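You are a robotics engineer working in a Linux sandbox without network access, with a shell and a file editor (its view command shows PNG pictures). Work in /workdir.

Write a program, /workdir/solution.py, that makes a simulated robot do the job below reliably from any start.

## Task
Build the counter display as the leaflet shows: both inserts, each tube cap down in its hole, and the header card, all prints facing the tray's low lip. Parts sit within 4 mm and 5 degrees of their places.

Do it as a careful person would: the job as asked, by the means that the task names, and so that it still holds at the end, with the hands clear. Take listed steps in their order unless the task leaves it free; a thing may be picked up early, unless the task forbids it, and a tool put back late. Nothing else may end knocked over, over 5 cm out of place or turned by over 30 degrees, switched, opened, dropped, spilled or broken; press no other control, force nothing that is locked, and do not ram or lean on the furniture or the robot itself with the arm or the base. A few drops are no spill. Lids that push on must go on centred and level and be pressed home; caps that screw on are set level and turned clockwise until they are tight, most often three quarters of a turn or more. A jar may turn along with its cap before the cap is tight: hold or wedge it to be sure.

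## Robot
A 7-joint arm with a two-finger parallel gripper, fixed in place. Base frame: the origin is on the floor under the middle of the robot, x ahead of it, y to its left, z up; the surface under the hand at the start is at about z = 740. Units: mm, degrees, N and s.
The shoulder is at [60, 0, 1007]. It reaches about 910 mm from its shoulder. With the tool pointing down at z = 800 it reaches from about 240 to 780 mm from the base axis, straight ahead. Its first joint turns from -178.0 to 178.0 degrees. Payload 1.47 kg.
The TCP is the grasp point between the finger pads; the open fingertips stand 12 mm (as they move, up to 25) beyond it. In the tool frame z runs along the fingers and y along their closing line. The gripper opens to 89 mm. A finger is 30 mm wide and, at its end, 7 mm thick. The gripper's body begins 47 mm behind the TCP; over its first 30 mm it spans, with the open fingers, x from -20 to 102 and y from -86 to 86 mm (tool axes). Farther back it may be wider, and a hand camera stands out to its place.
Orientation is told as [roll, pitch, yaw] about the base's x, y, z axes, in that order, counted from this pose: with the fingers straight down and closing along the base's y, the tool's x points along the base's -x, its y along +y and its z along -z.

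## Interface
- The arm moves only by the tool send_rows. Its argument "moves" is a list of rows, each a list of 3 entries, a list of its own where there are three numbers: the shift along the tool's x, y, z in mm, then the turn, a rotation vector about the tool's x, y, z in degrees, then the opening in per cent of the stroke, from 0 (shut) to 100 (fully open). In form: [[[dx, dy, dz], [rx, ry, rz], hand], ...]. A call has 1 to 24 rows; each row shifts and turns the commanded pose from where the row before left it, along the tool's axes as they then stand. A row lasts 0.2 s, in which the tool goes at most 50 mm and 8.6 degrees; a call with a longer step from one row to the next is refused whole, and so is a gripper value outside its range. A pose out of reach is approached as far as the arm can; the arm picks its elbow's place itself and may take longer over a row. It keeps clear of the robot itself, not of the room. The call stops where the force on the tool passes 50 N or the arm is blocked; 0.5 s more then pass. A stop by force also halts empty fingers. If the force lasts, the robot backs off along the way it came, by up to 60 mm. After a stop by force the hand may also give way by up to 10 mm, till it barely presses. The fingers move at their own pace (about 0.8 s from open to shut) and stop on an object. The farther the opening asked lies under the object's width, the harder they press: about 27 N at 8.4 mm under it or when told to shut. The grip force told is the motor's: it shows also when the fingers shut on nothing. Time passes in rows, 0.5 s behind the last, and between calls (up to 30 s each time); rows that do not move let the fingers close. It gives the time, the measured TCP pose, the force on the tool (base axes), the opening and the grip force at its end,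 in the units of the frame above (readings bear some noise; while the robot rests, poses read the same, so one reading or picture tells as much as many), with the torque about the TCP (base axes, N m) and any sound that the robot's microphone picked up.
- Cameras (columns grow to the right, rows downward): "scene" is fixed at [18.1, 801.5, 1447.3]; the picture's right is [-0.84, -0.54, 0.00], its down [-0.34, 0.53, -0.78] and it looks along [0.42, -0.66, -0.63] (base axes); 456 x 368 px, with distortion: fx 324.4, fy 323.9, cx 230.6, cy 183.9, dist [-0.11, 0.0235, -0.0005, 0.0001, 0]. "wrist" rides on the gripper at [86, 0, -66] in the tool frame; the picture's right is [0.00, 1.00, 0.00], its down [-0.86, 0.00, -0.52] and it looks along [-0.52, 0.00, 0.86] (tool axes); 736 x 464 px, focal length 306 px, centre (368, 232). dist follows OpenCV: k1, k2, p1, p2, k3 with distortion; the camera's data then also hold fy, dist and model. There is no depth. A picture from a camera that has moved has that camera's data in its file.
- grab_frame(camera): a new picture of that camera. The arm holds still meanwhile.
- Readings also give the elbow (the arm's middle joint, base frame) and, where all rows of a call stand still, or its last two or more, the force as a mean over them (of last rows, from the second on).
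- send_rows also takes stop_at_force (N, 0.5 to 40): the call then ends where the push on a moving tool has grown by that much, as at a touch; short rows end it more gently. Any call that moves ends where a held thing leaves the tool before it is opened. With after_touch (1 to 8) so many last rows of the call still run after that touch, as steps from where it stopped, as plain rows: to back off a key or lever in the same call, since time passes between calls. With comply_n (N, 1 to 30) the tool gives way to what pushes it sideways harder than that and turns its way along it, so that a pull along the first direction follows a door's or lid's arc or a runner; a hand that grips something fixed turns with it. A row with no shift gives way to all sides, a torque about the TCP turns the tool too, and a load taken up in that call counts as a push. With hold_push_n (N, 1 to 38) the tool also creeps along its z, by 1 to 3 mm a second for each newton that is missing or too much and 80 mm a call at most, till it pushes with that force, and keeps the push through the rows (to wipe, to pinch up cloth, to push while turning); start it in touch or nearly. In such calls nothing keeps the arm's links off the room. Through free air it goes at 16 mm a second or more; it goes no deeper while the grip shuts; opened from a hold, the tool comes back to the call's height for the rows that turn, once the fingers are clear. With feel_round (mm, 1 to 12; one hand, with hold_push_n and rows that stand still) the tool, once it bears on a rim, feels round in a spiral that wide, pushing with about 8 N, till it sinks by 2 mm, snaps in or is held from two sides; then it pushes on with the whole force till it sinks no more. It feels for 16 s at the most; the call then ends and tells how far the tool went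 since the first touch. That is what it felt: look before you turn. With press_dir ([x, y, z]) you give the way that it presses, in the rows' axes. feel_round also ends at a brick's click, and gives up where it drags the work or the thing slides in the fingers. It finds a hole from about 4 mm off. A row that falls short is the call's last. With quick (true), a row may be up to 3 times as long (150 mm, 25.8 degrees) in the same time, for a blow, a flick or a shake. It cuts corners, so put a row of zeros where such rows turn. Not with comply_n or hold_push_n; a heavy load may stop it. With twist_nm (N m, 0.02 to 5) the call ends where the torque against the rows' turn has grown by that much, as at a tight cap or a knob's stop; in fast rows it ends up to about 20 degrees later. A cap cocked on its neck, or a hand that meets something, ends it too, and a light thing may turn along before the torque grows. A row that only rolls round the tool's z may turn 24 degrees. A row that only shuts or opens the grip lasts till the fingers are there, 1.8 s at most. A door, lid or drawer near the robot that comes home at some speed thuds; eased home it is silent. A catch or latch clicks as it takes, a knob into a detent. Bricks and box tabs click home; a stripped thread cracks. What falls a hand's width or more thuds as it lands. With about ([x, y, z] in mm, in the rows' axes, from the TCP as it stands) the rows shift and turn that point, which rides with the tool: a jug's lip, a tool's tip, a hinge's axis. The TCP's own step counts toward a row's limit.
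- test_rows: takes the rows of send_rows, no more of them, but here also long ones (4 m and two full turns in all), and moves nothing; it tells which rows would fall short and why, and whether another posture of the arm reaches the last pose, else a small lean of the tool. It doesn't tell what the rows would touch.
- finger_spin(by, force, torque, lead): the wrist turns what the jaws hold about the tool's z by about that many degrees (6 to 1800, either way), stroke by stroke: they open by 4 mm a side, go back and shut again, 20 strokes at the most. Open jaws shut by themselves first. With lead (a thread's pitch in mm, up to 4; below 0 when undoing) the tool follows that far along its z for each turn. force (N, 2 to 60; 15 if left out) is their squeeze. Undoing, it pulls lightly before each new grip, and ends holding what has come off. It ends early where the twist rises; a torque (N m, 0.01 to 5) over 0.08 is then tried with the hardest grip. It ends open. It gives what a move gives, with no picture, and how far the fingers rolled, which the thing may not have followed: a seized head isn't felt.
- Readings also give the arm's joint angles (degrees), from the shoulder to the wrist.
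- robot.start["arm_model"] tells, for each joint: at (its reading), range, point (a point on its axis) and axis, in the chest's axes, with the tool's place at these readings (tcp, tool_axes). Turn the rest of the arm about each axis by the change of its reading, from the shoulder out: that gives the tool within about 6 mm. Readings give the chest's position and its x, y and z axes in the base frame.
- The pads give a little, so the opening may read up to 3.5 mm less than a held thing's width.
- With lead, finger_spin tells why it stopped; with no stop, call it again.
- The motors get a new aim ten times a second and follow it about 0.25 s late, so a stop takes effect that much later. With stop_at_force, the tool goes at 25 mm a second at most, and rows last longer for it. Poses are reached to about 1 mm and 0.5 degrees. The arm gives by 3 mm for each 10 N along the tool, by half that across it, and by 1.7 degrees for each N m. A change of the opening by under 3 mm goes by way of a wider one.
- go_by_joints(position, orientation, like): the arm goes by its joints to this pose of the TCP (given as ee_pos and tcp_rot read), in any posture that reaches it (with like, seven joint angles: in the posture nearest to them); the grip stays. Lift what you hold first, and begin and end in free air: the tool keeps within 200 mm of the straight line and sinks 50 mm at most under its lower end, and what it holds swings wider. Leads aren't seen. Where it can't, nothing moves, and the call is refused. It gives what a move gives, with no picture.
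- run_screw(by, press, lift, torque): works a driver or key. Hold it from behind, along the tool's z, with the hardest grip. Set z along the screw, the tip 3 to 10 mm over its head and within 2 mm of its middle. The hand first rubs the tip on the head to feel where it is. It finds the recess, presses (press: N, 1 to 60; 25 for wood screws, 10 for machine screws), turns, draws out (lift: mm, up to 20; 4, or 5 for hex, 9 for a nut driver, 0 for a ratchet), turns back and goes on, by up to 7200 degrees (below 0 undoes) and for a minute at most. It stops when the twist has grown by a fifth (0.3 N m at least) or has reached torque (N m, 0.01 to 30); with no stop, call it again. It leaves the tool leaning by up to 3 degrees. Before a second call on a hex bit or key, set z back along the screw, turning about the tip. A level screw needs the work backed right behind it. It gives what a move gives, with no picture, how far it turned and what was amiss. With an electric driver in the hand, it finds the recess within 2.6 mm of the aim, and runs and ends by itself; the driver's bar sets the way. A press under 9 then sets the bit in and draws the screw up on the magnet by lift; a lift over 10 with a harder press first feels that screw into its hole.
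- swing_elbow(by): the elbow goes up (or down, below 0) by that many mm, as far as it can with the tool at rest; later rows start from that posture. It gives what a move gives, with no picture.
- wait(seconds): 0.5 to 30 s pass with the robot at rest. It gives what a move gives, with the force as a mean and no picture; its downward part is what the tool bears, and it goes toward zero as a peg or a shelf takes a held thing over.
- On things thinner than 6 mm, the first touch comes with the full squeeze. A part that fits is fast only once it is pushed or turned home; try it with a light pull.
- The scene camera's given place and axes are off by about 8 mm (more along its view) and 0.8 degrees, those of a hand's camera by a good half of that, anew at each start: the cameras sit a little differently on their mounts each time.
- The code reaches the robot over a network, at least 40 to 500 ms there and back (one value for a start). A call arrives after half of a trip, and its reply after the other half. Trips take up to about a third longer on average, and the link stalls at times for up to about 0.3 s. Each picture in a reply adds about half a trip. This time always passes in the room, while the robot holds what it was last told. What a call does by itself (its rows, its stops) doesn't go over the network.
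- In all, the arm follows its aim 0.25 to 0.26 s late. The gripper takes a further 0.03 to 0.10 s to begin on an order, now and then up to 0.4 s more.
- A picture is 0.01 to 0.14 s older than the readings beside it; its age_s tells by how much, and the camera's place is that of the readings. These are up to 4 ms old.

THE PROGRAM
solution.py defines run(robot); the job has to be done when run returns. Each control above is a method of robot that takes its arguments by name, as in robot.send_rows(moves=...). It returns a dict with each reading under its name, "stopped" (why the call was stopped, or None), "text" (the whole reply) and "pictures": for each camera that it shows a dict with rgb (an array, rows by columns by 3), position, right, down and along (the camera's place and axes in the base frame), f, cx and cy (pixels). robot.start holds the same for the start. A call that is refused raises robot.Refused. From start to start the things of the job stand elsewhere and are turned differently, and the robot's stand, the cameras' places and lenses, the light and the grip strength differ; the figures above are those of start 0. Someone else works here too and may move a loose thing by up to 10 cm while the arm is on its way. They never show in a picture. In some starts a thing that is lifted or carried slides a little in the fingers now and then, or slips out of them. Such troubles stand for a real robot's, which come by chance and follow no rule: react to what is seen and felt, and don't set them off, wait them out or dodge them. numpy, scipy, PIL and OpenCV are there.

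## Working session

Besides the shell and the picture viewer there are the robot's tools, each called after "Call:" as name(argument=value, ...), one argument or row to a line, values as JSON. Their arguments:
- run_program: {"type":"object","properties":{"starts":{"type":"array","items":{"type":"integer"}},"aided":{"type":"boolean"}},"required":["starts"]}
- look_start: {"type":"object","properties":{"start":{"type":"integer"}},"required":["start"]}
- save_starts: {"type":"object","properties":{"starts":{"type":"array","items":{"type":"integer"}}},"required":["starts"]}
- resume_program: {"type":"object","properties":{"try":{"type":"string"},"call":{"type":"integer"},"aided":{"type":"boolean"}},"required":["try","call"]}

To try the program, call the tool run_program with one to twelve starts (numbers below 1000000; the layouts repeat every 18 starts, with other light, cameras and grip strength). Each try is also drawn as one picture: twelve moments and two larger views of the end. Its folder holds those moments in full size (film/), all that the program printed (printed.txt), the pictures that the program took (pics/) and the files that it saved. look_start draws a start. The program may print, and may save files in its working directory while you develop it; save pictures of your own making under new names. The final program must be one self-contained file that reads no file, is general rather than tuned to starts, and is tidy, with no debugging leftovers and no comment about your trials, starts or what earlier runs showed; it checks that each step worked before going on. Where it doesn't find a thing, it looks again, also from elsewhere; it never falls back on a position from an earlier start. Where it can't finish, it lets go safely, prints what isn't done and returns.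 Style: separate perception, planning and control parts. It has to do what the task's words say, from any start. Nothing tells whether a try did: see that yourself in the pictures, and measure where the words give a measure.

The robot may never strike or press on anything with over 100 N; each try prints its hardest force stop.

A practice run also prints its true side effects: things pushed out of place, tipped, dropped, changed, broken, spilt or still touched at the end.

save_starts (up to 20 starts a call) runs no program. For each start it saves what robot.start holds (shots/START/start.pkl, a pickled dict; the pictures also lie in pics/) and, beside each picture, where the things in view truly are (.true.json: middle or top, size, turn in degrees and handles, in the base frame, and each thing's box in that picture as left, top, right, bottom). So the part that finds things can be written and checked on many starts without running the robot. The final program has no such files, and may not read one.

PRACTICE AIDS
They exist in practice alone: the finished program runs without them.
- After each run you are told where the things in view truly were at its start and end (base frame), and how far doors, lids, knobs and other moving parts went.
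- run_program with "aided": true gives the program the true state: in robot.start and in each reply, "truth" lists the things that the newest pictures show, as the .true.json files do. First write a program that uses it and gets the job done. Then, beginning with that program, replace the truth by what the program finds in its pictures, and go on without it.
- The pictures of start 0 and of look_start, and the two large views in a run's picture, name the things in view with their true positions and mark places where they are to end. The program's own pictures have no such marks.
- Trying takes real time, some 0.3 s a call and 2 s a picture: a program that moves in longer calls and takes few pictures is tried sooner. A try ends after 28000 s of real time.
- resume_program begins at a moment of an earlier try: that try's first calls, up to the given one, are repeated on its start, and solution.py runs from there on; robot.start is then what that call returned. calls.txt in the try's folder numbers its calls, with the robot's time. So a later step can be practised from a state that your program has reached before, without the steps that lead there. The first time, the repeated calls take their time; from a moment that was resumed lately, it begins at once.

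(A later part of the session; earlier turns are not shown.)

View /tmp/p200_201.png

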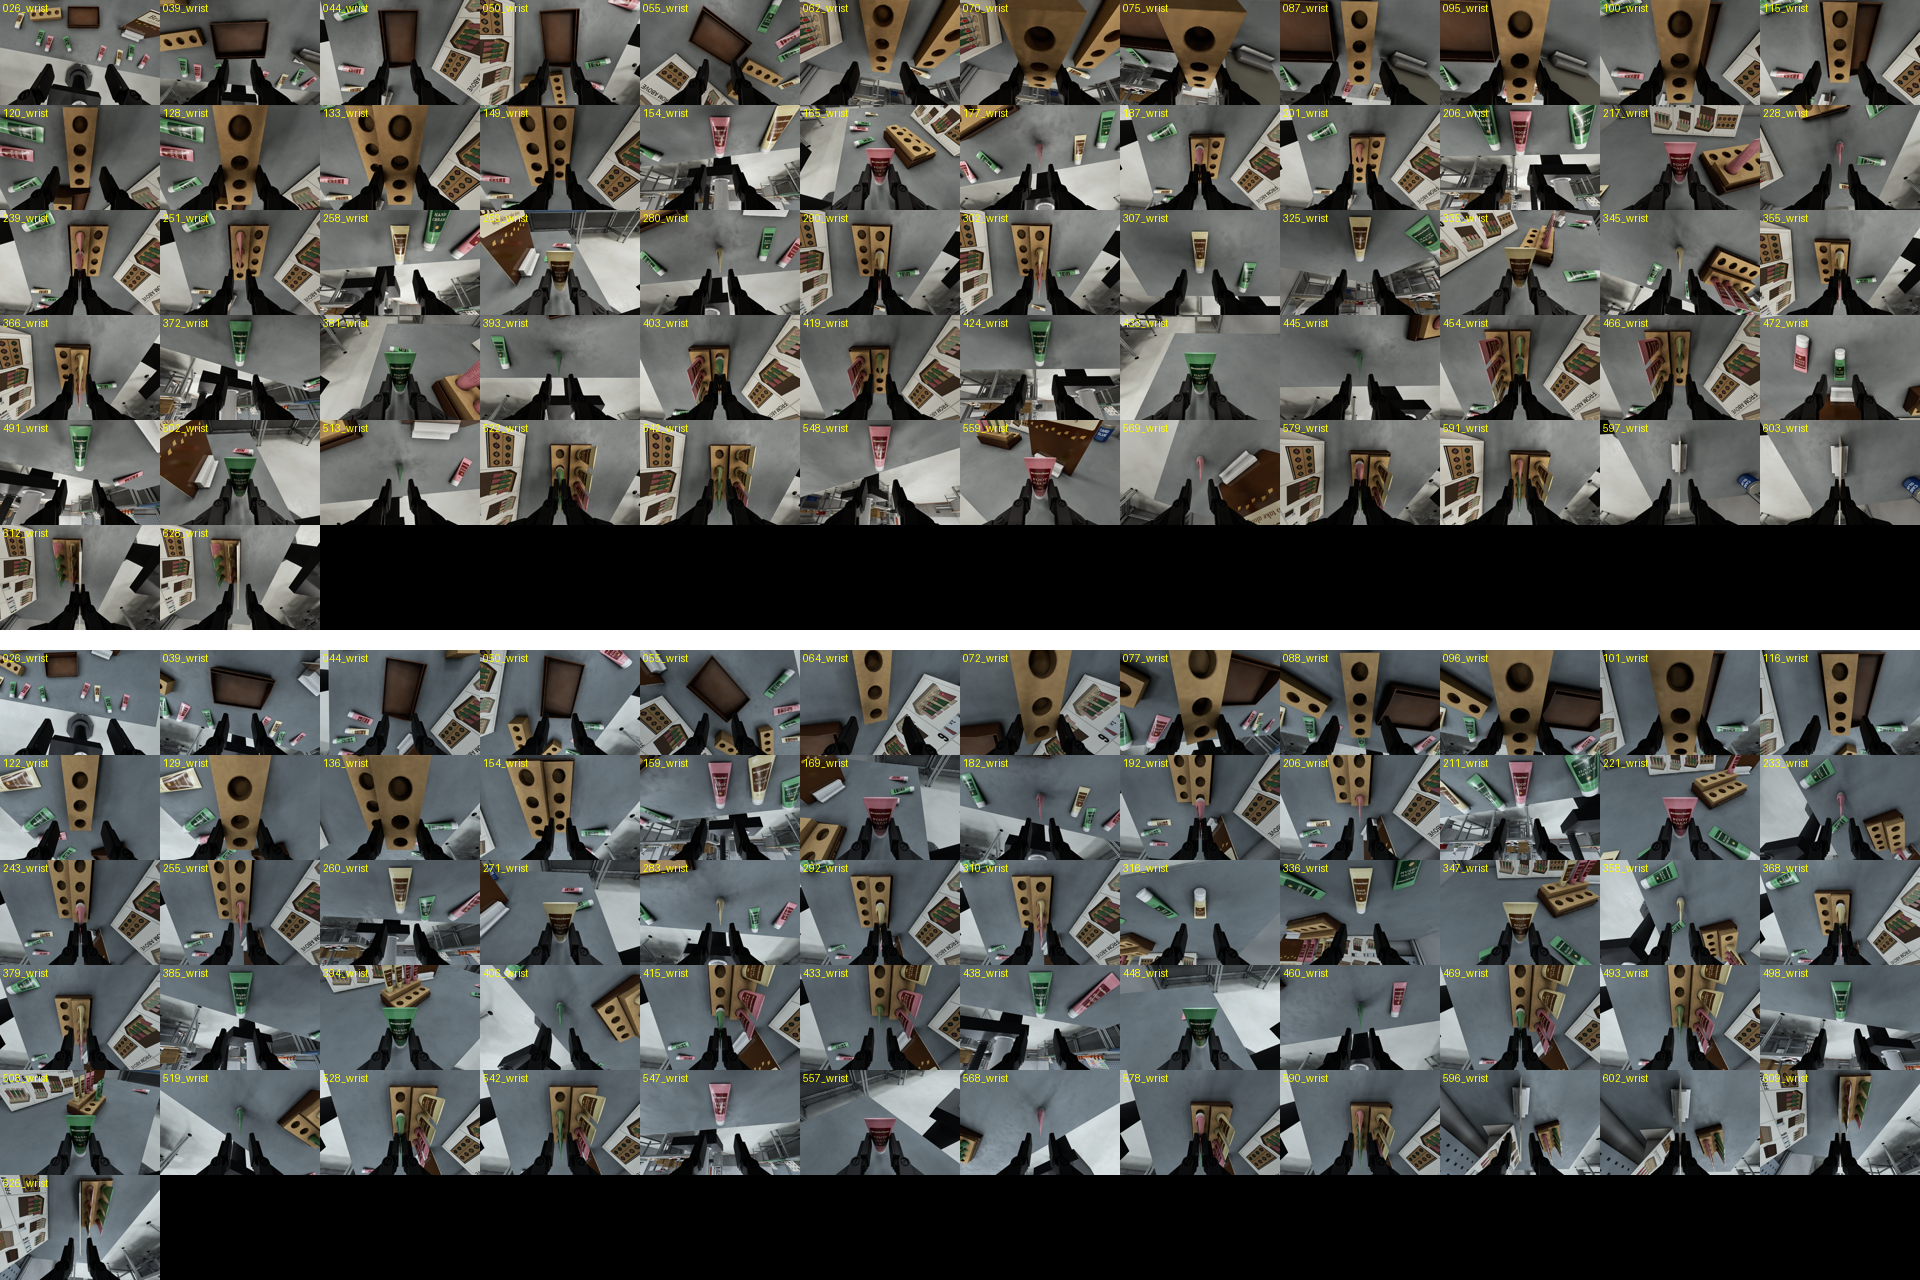

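View /tmp/p202_203.png

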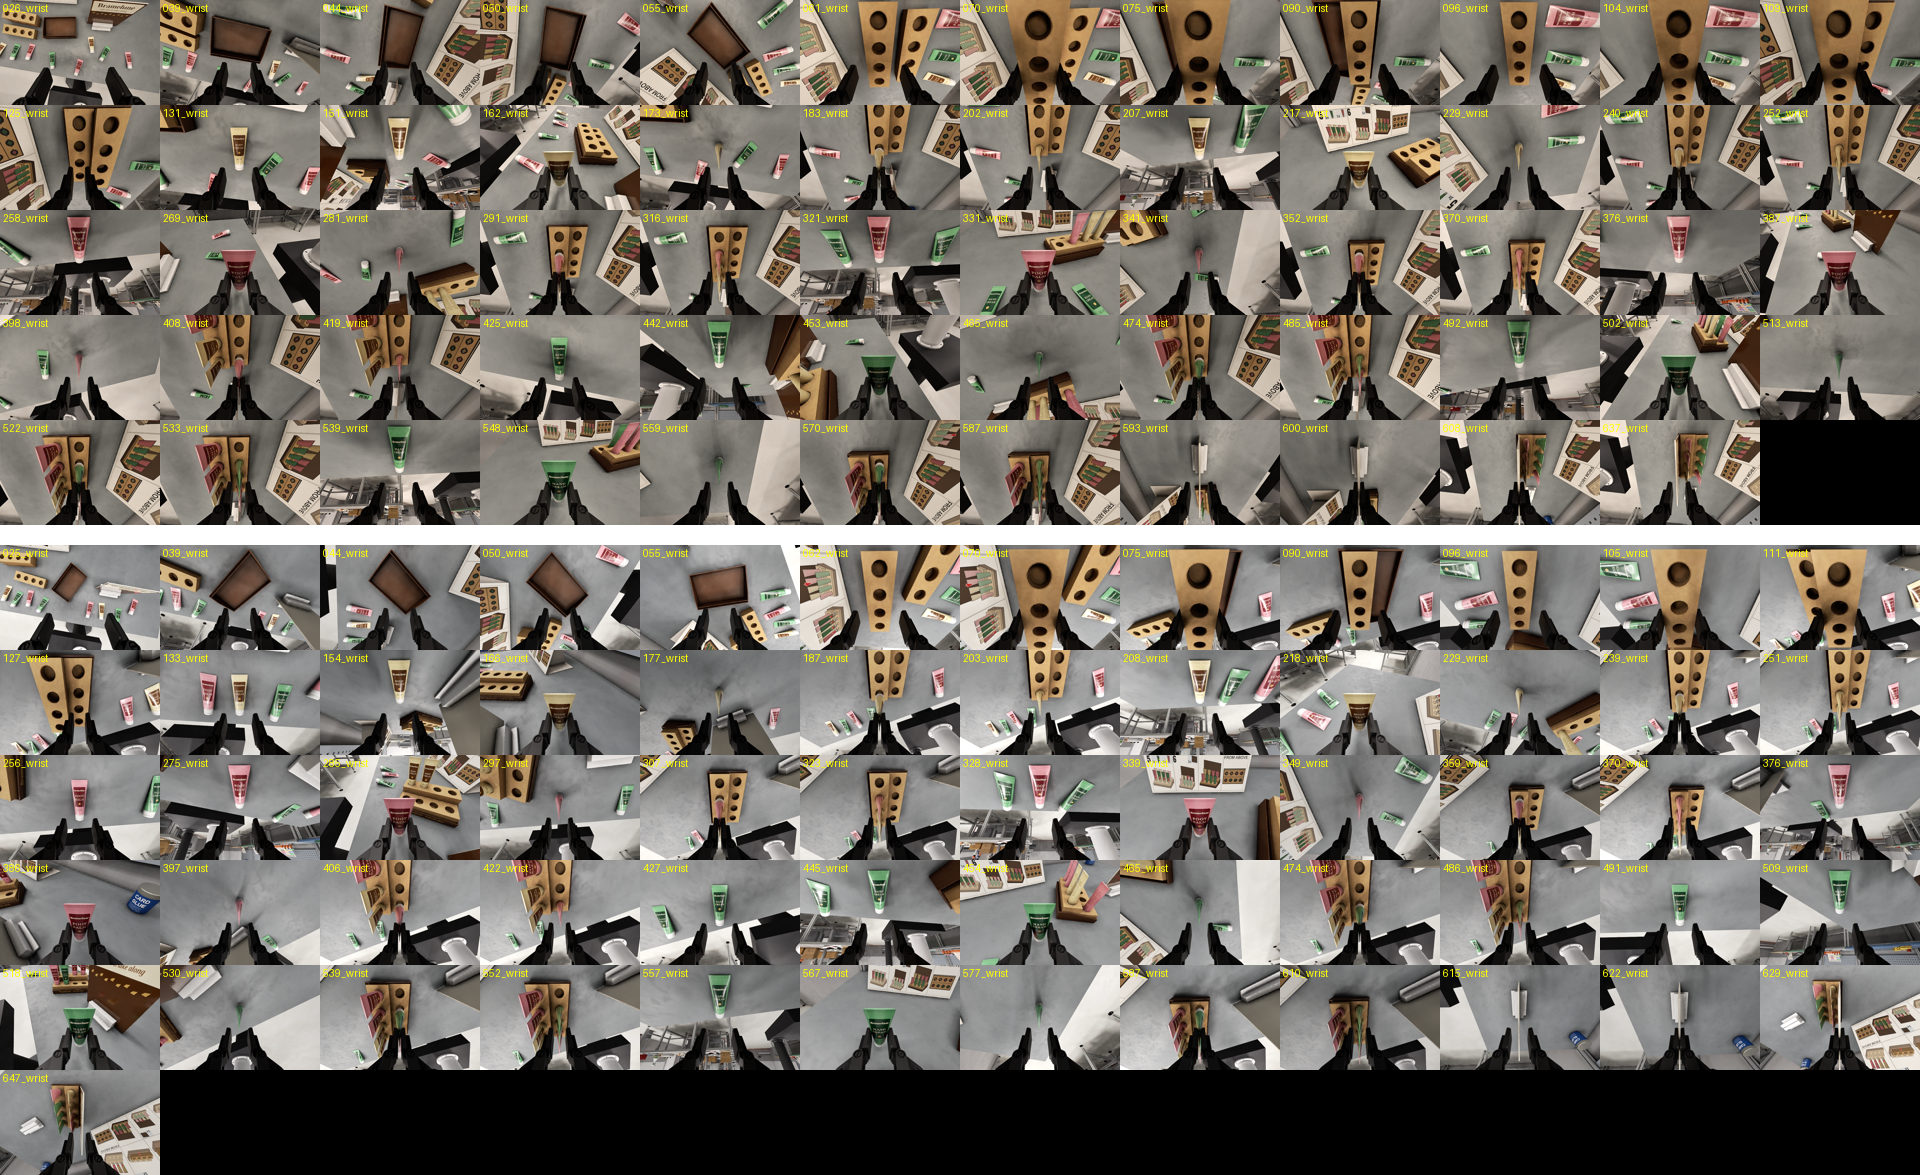

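View /tmp/p204_205.png

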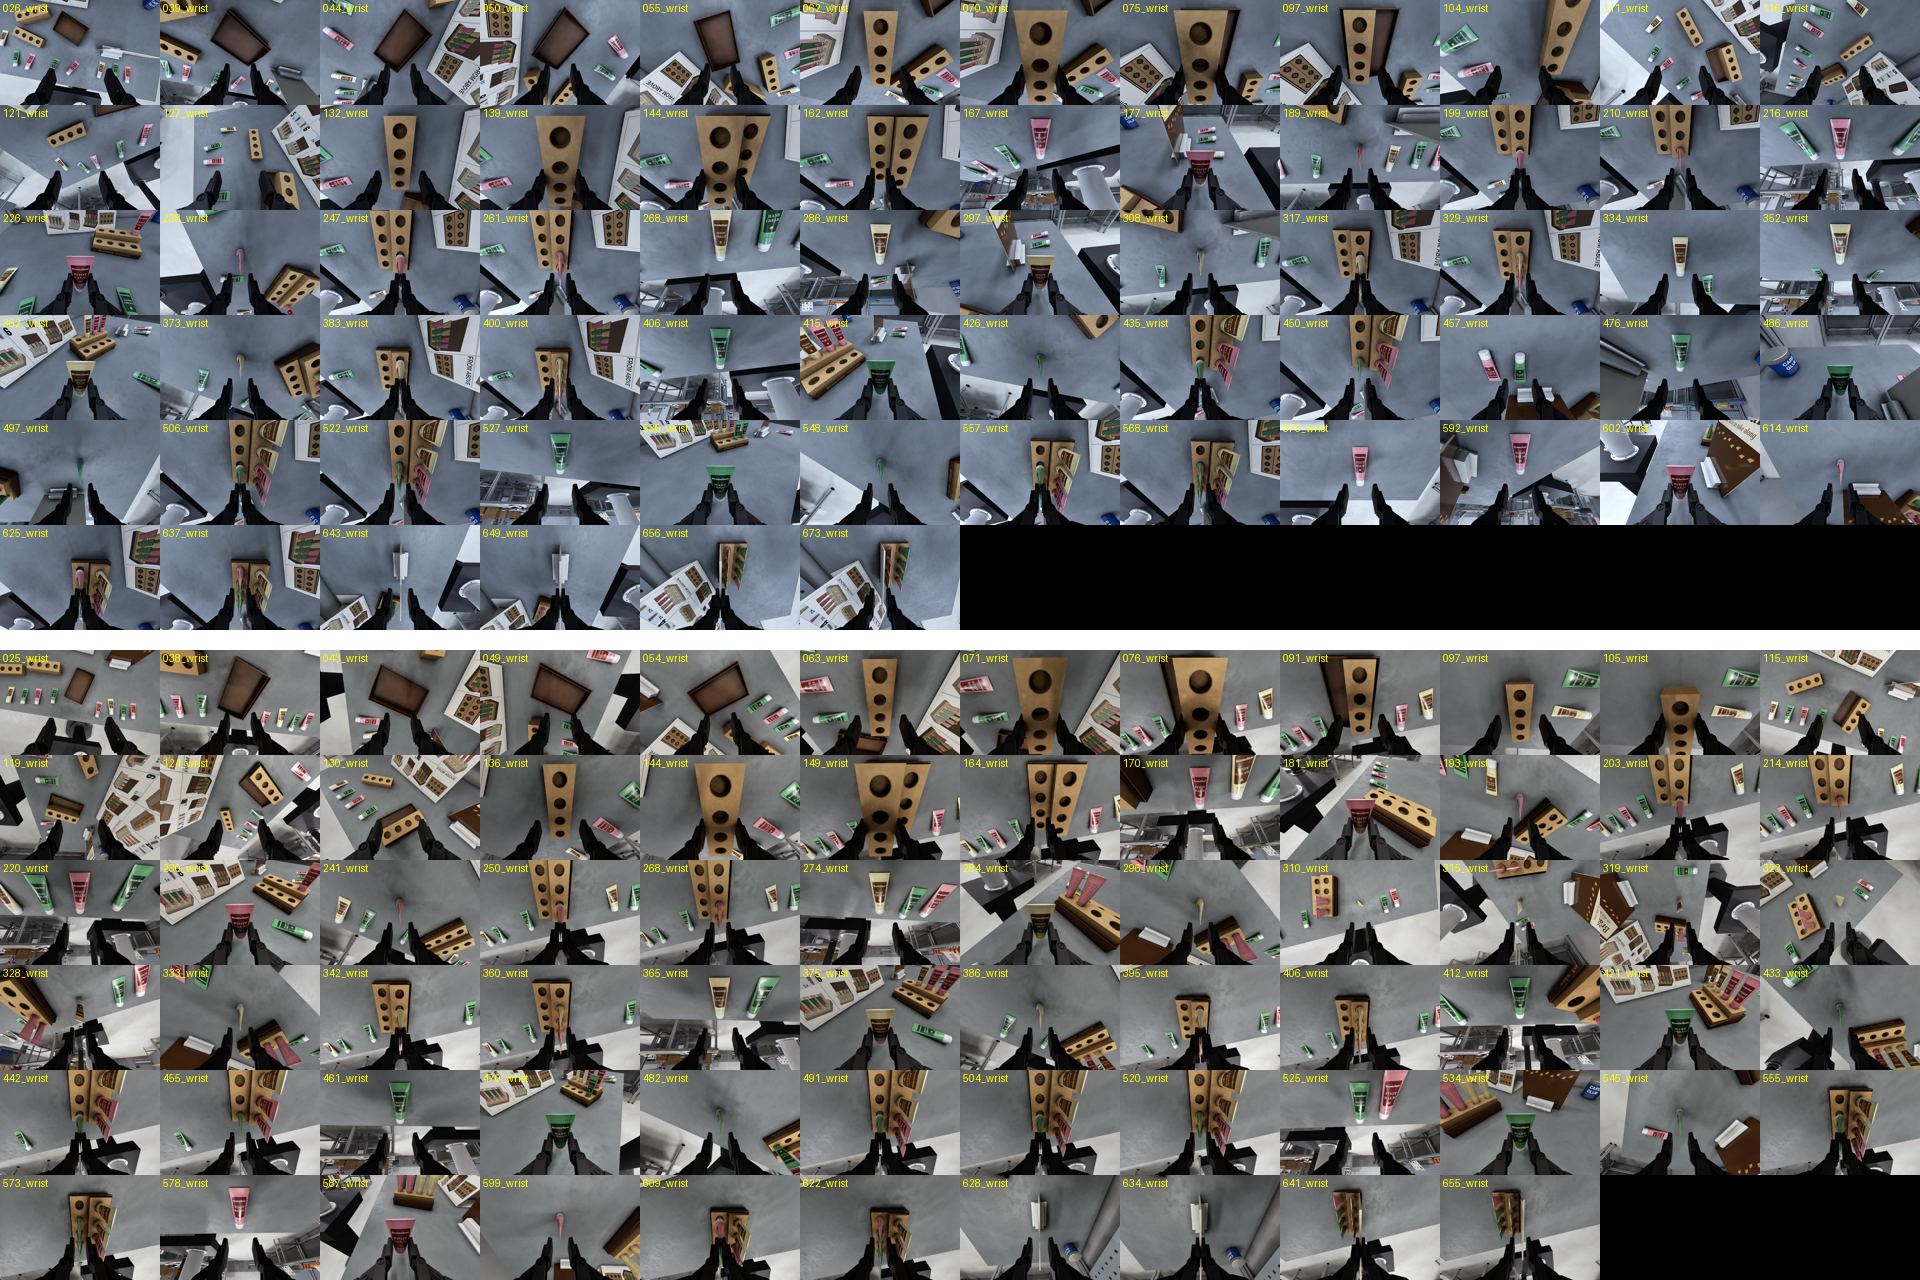

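View /tmp/p206_210.png

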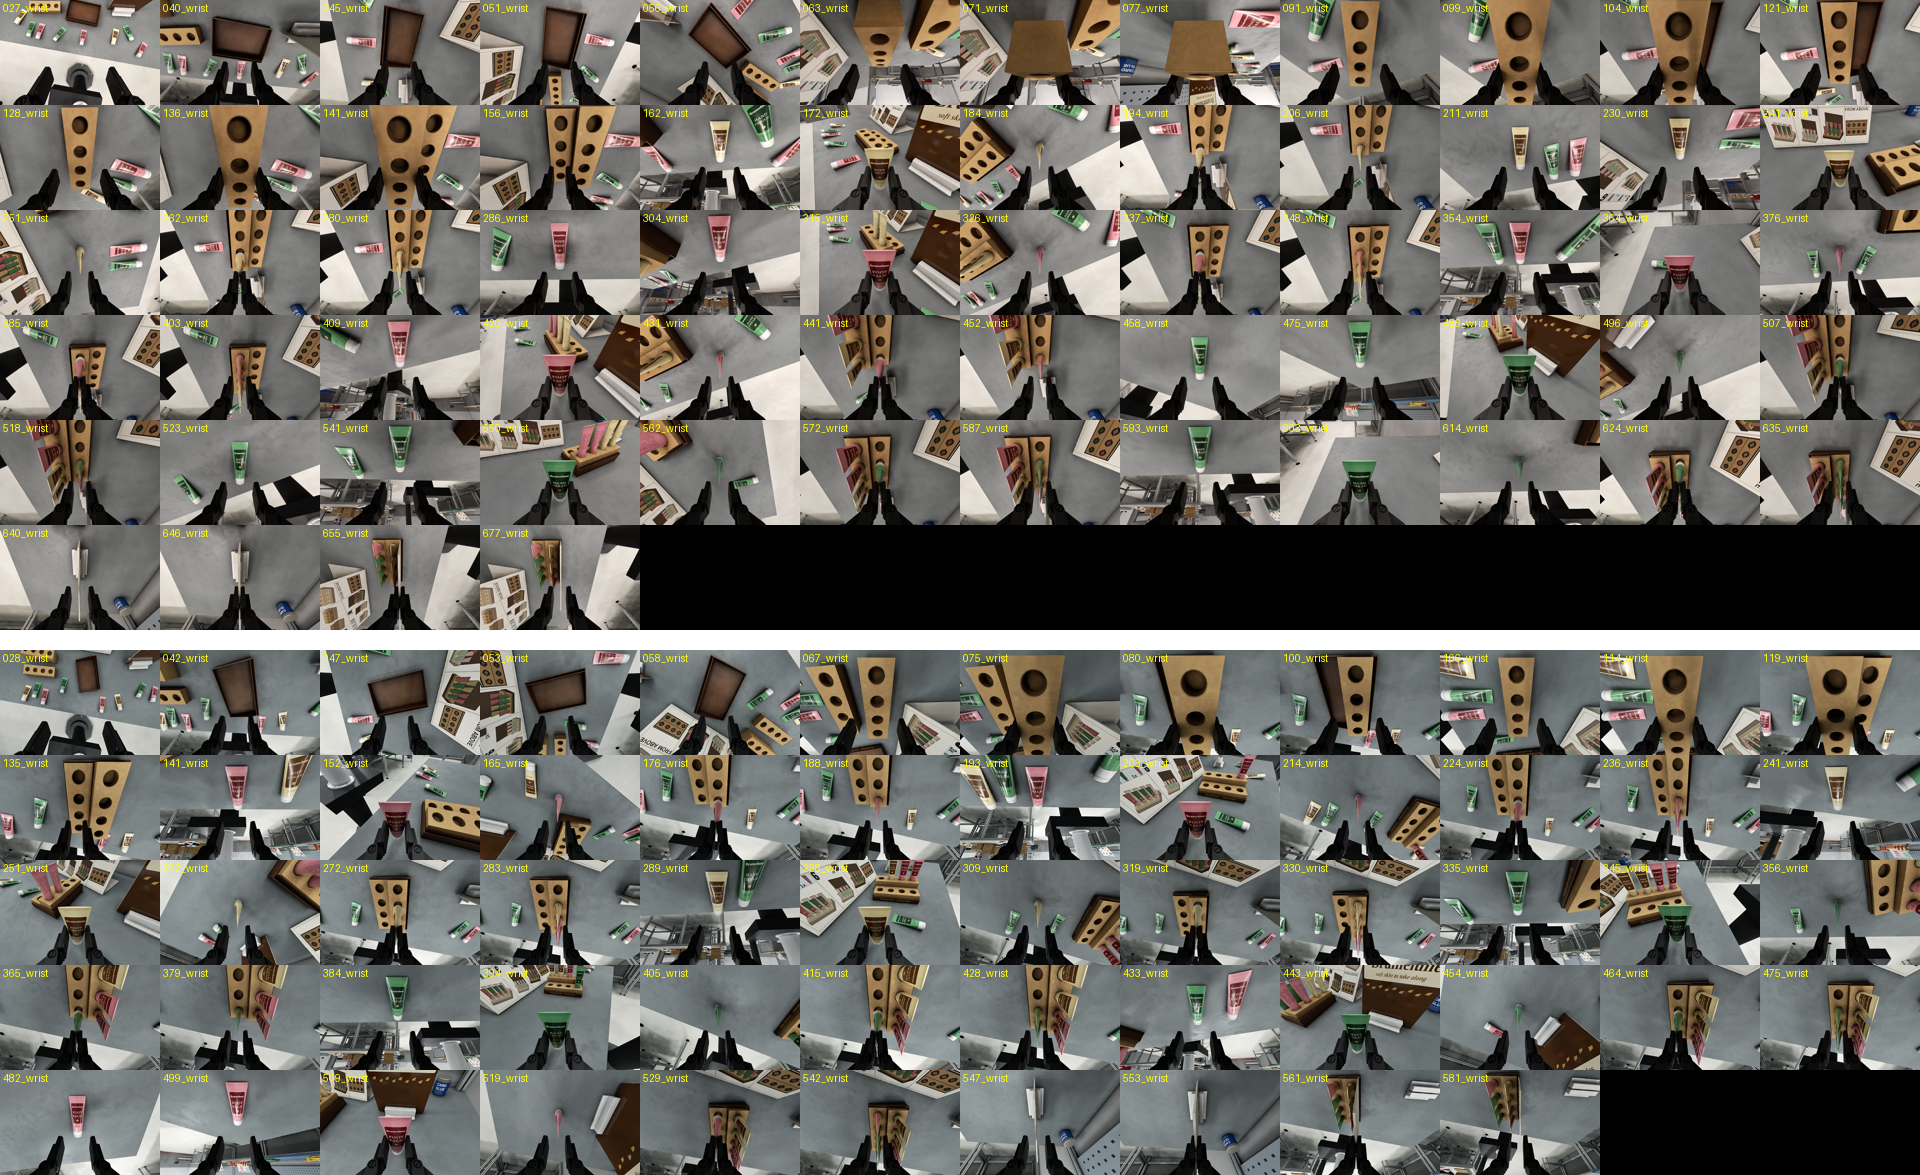

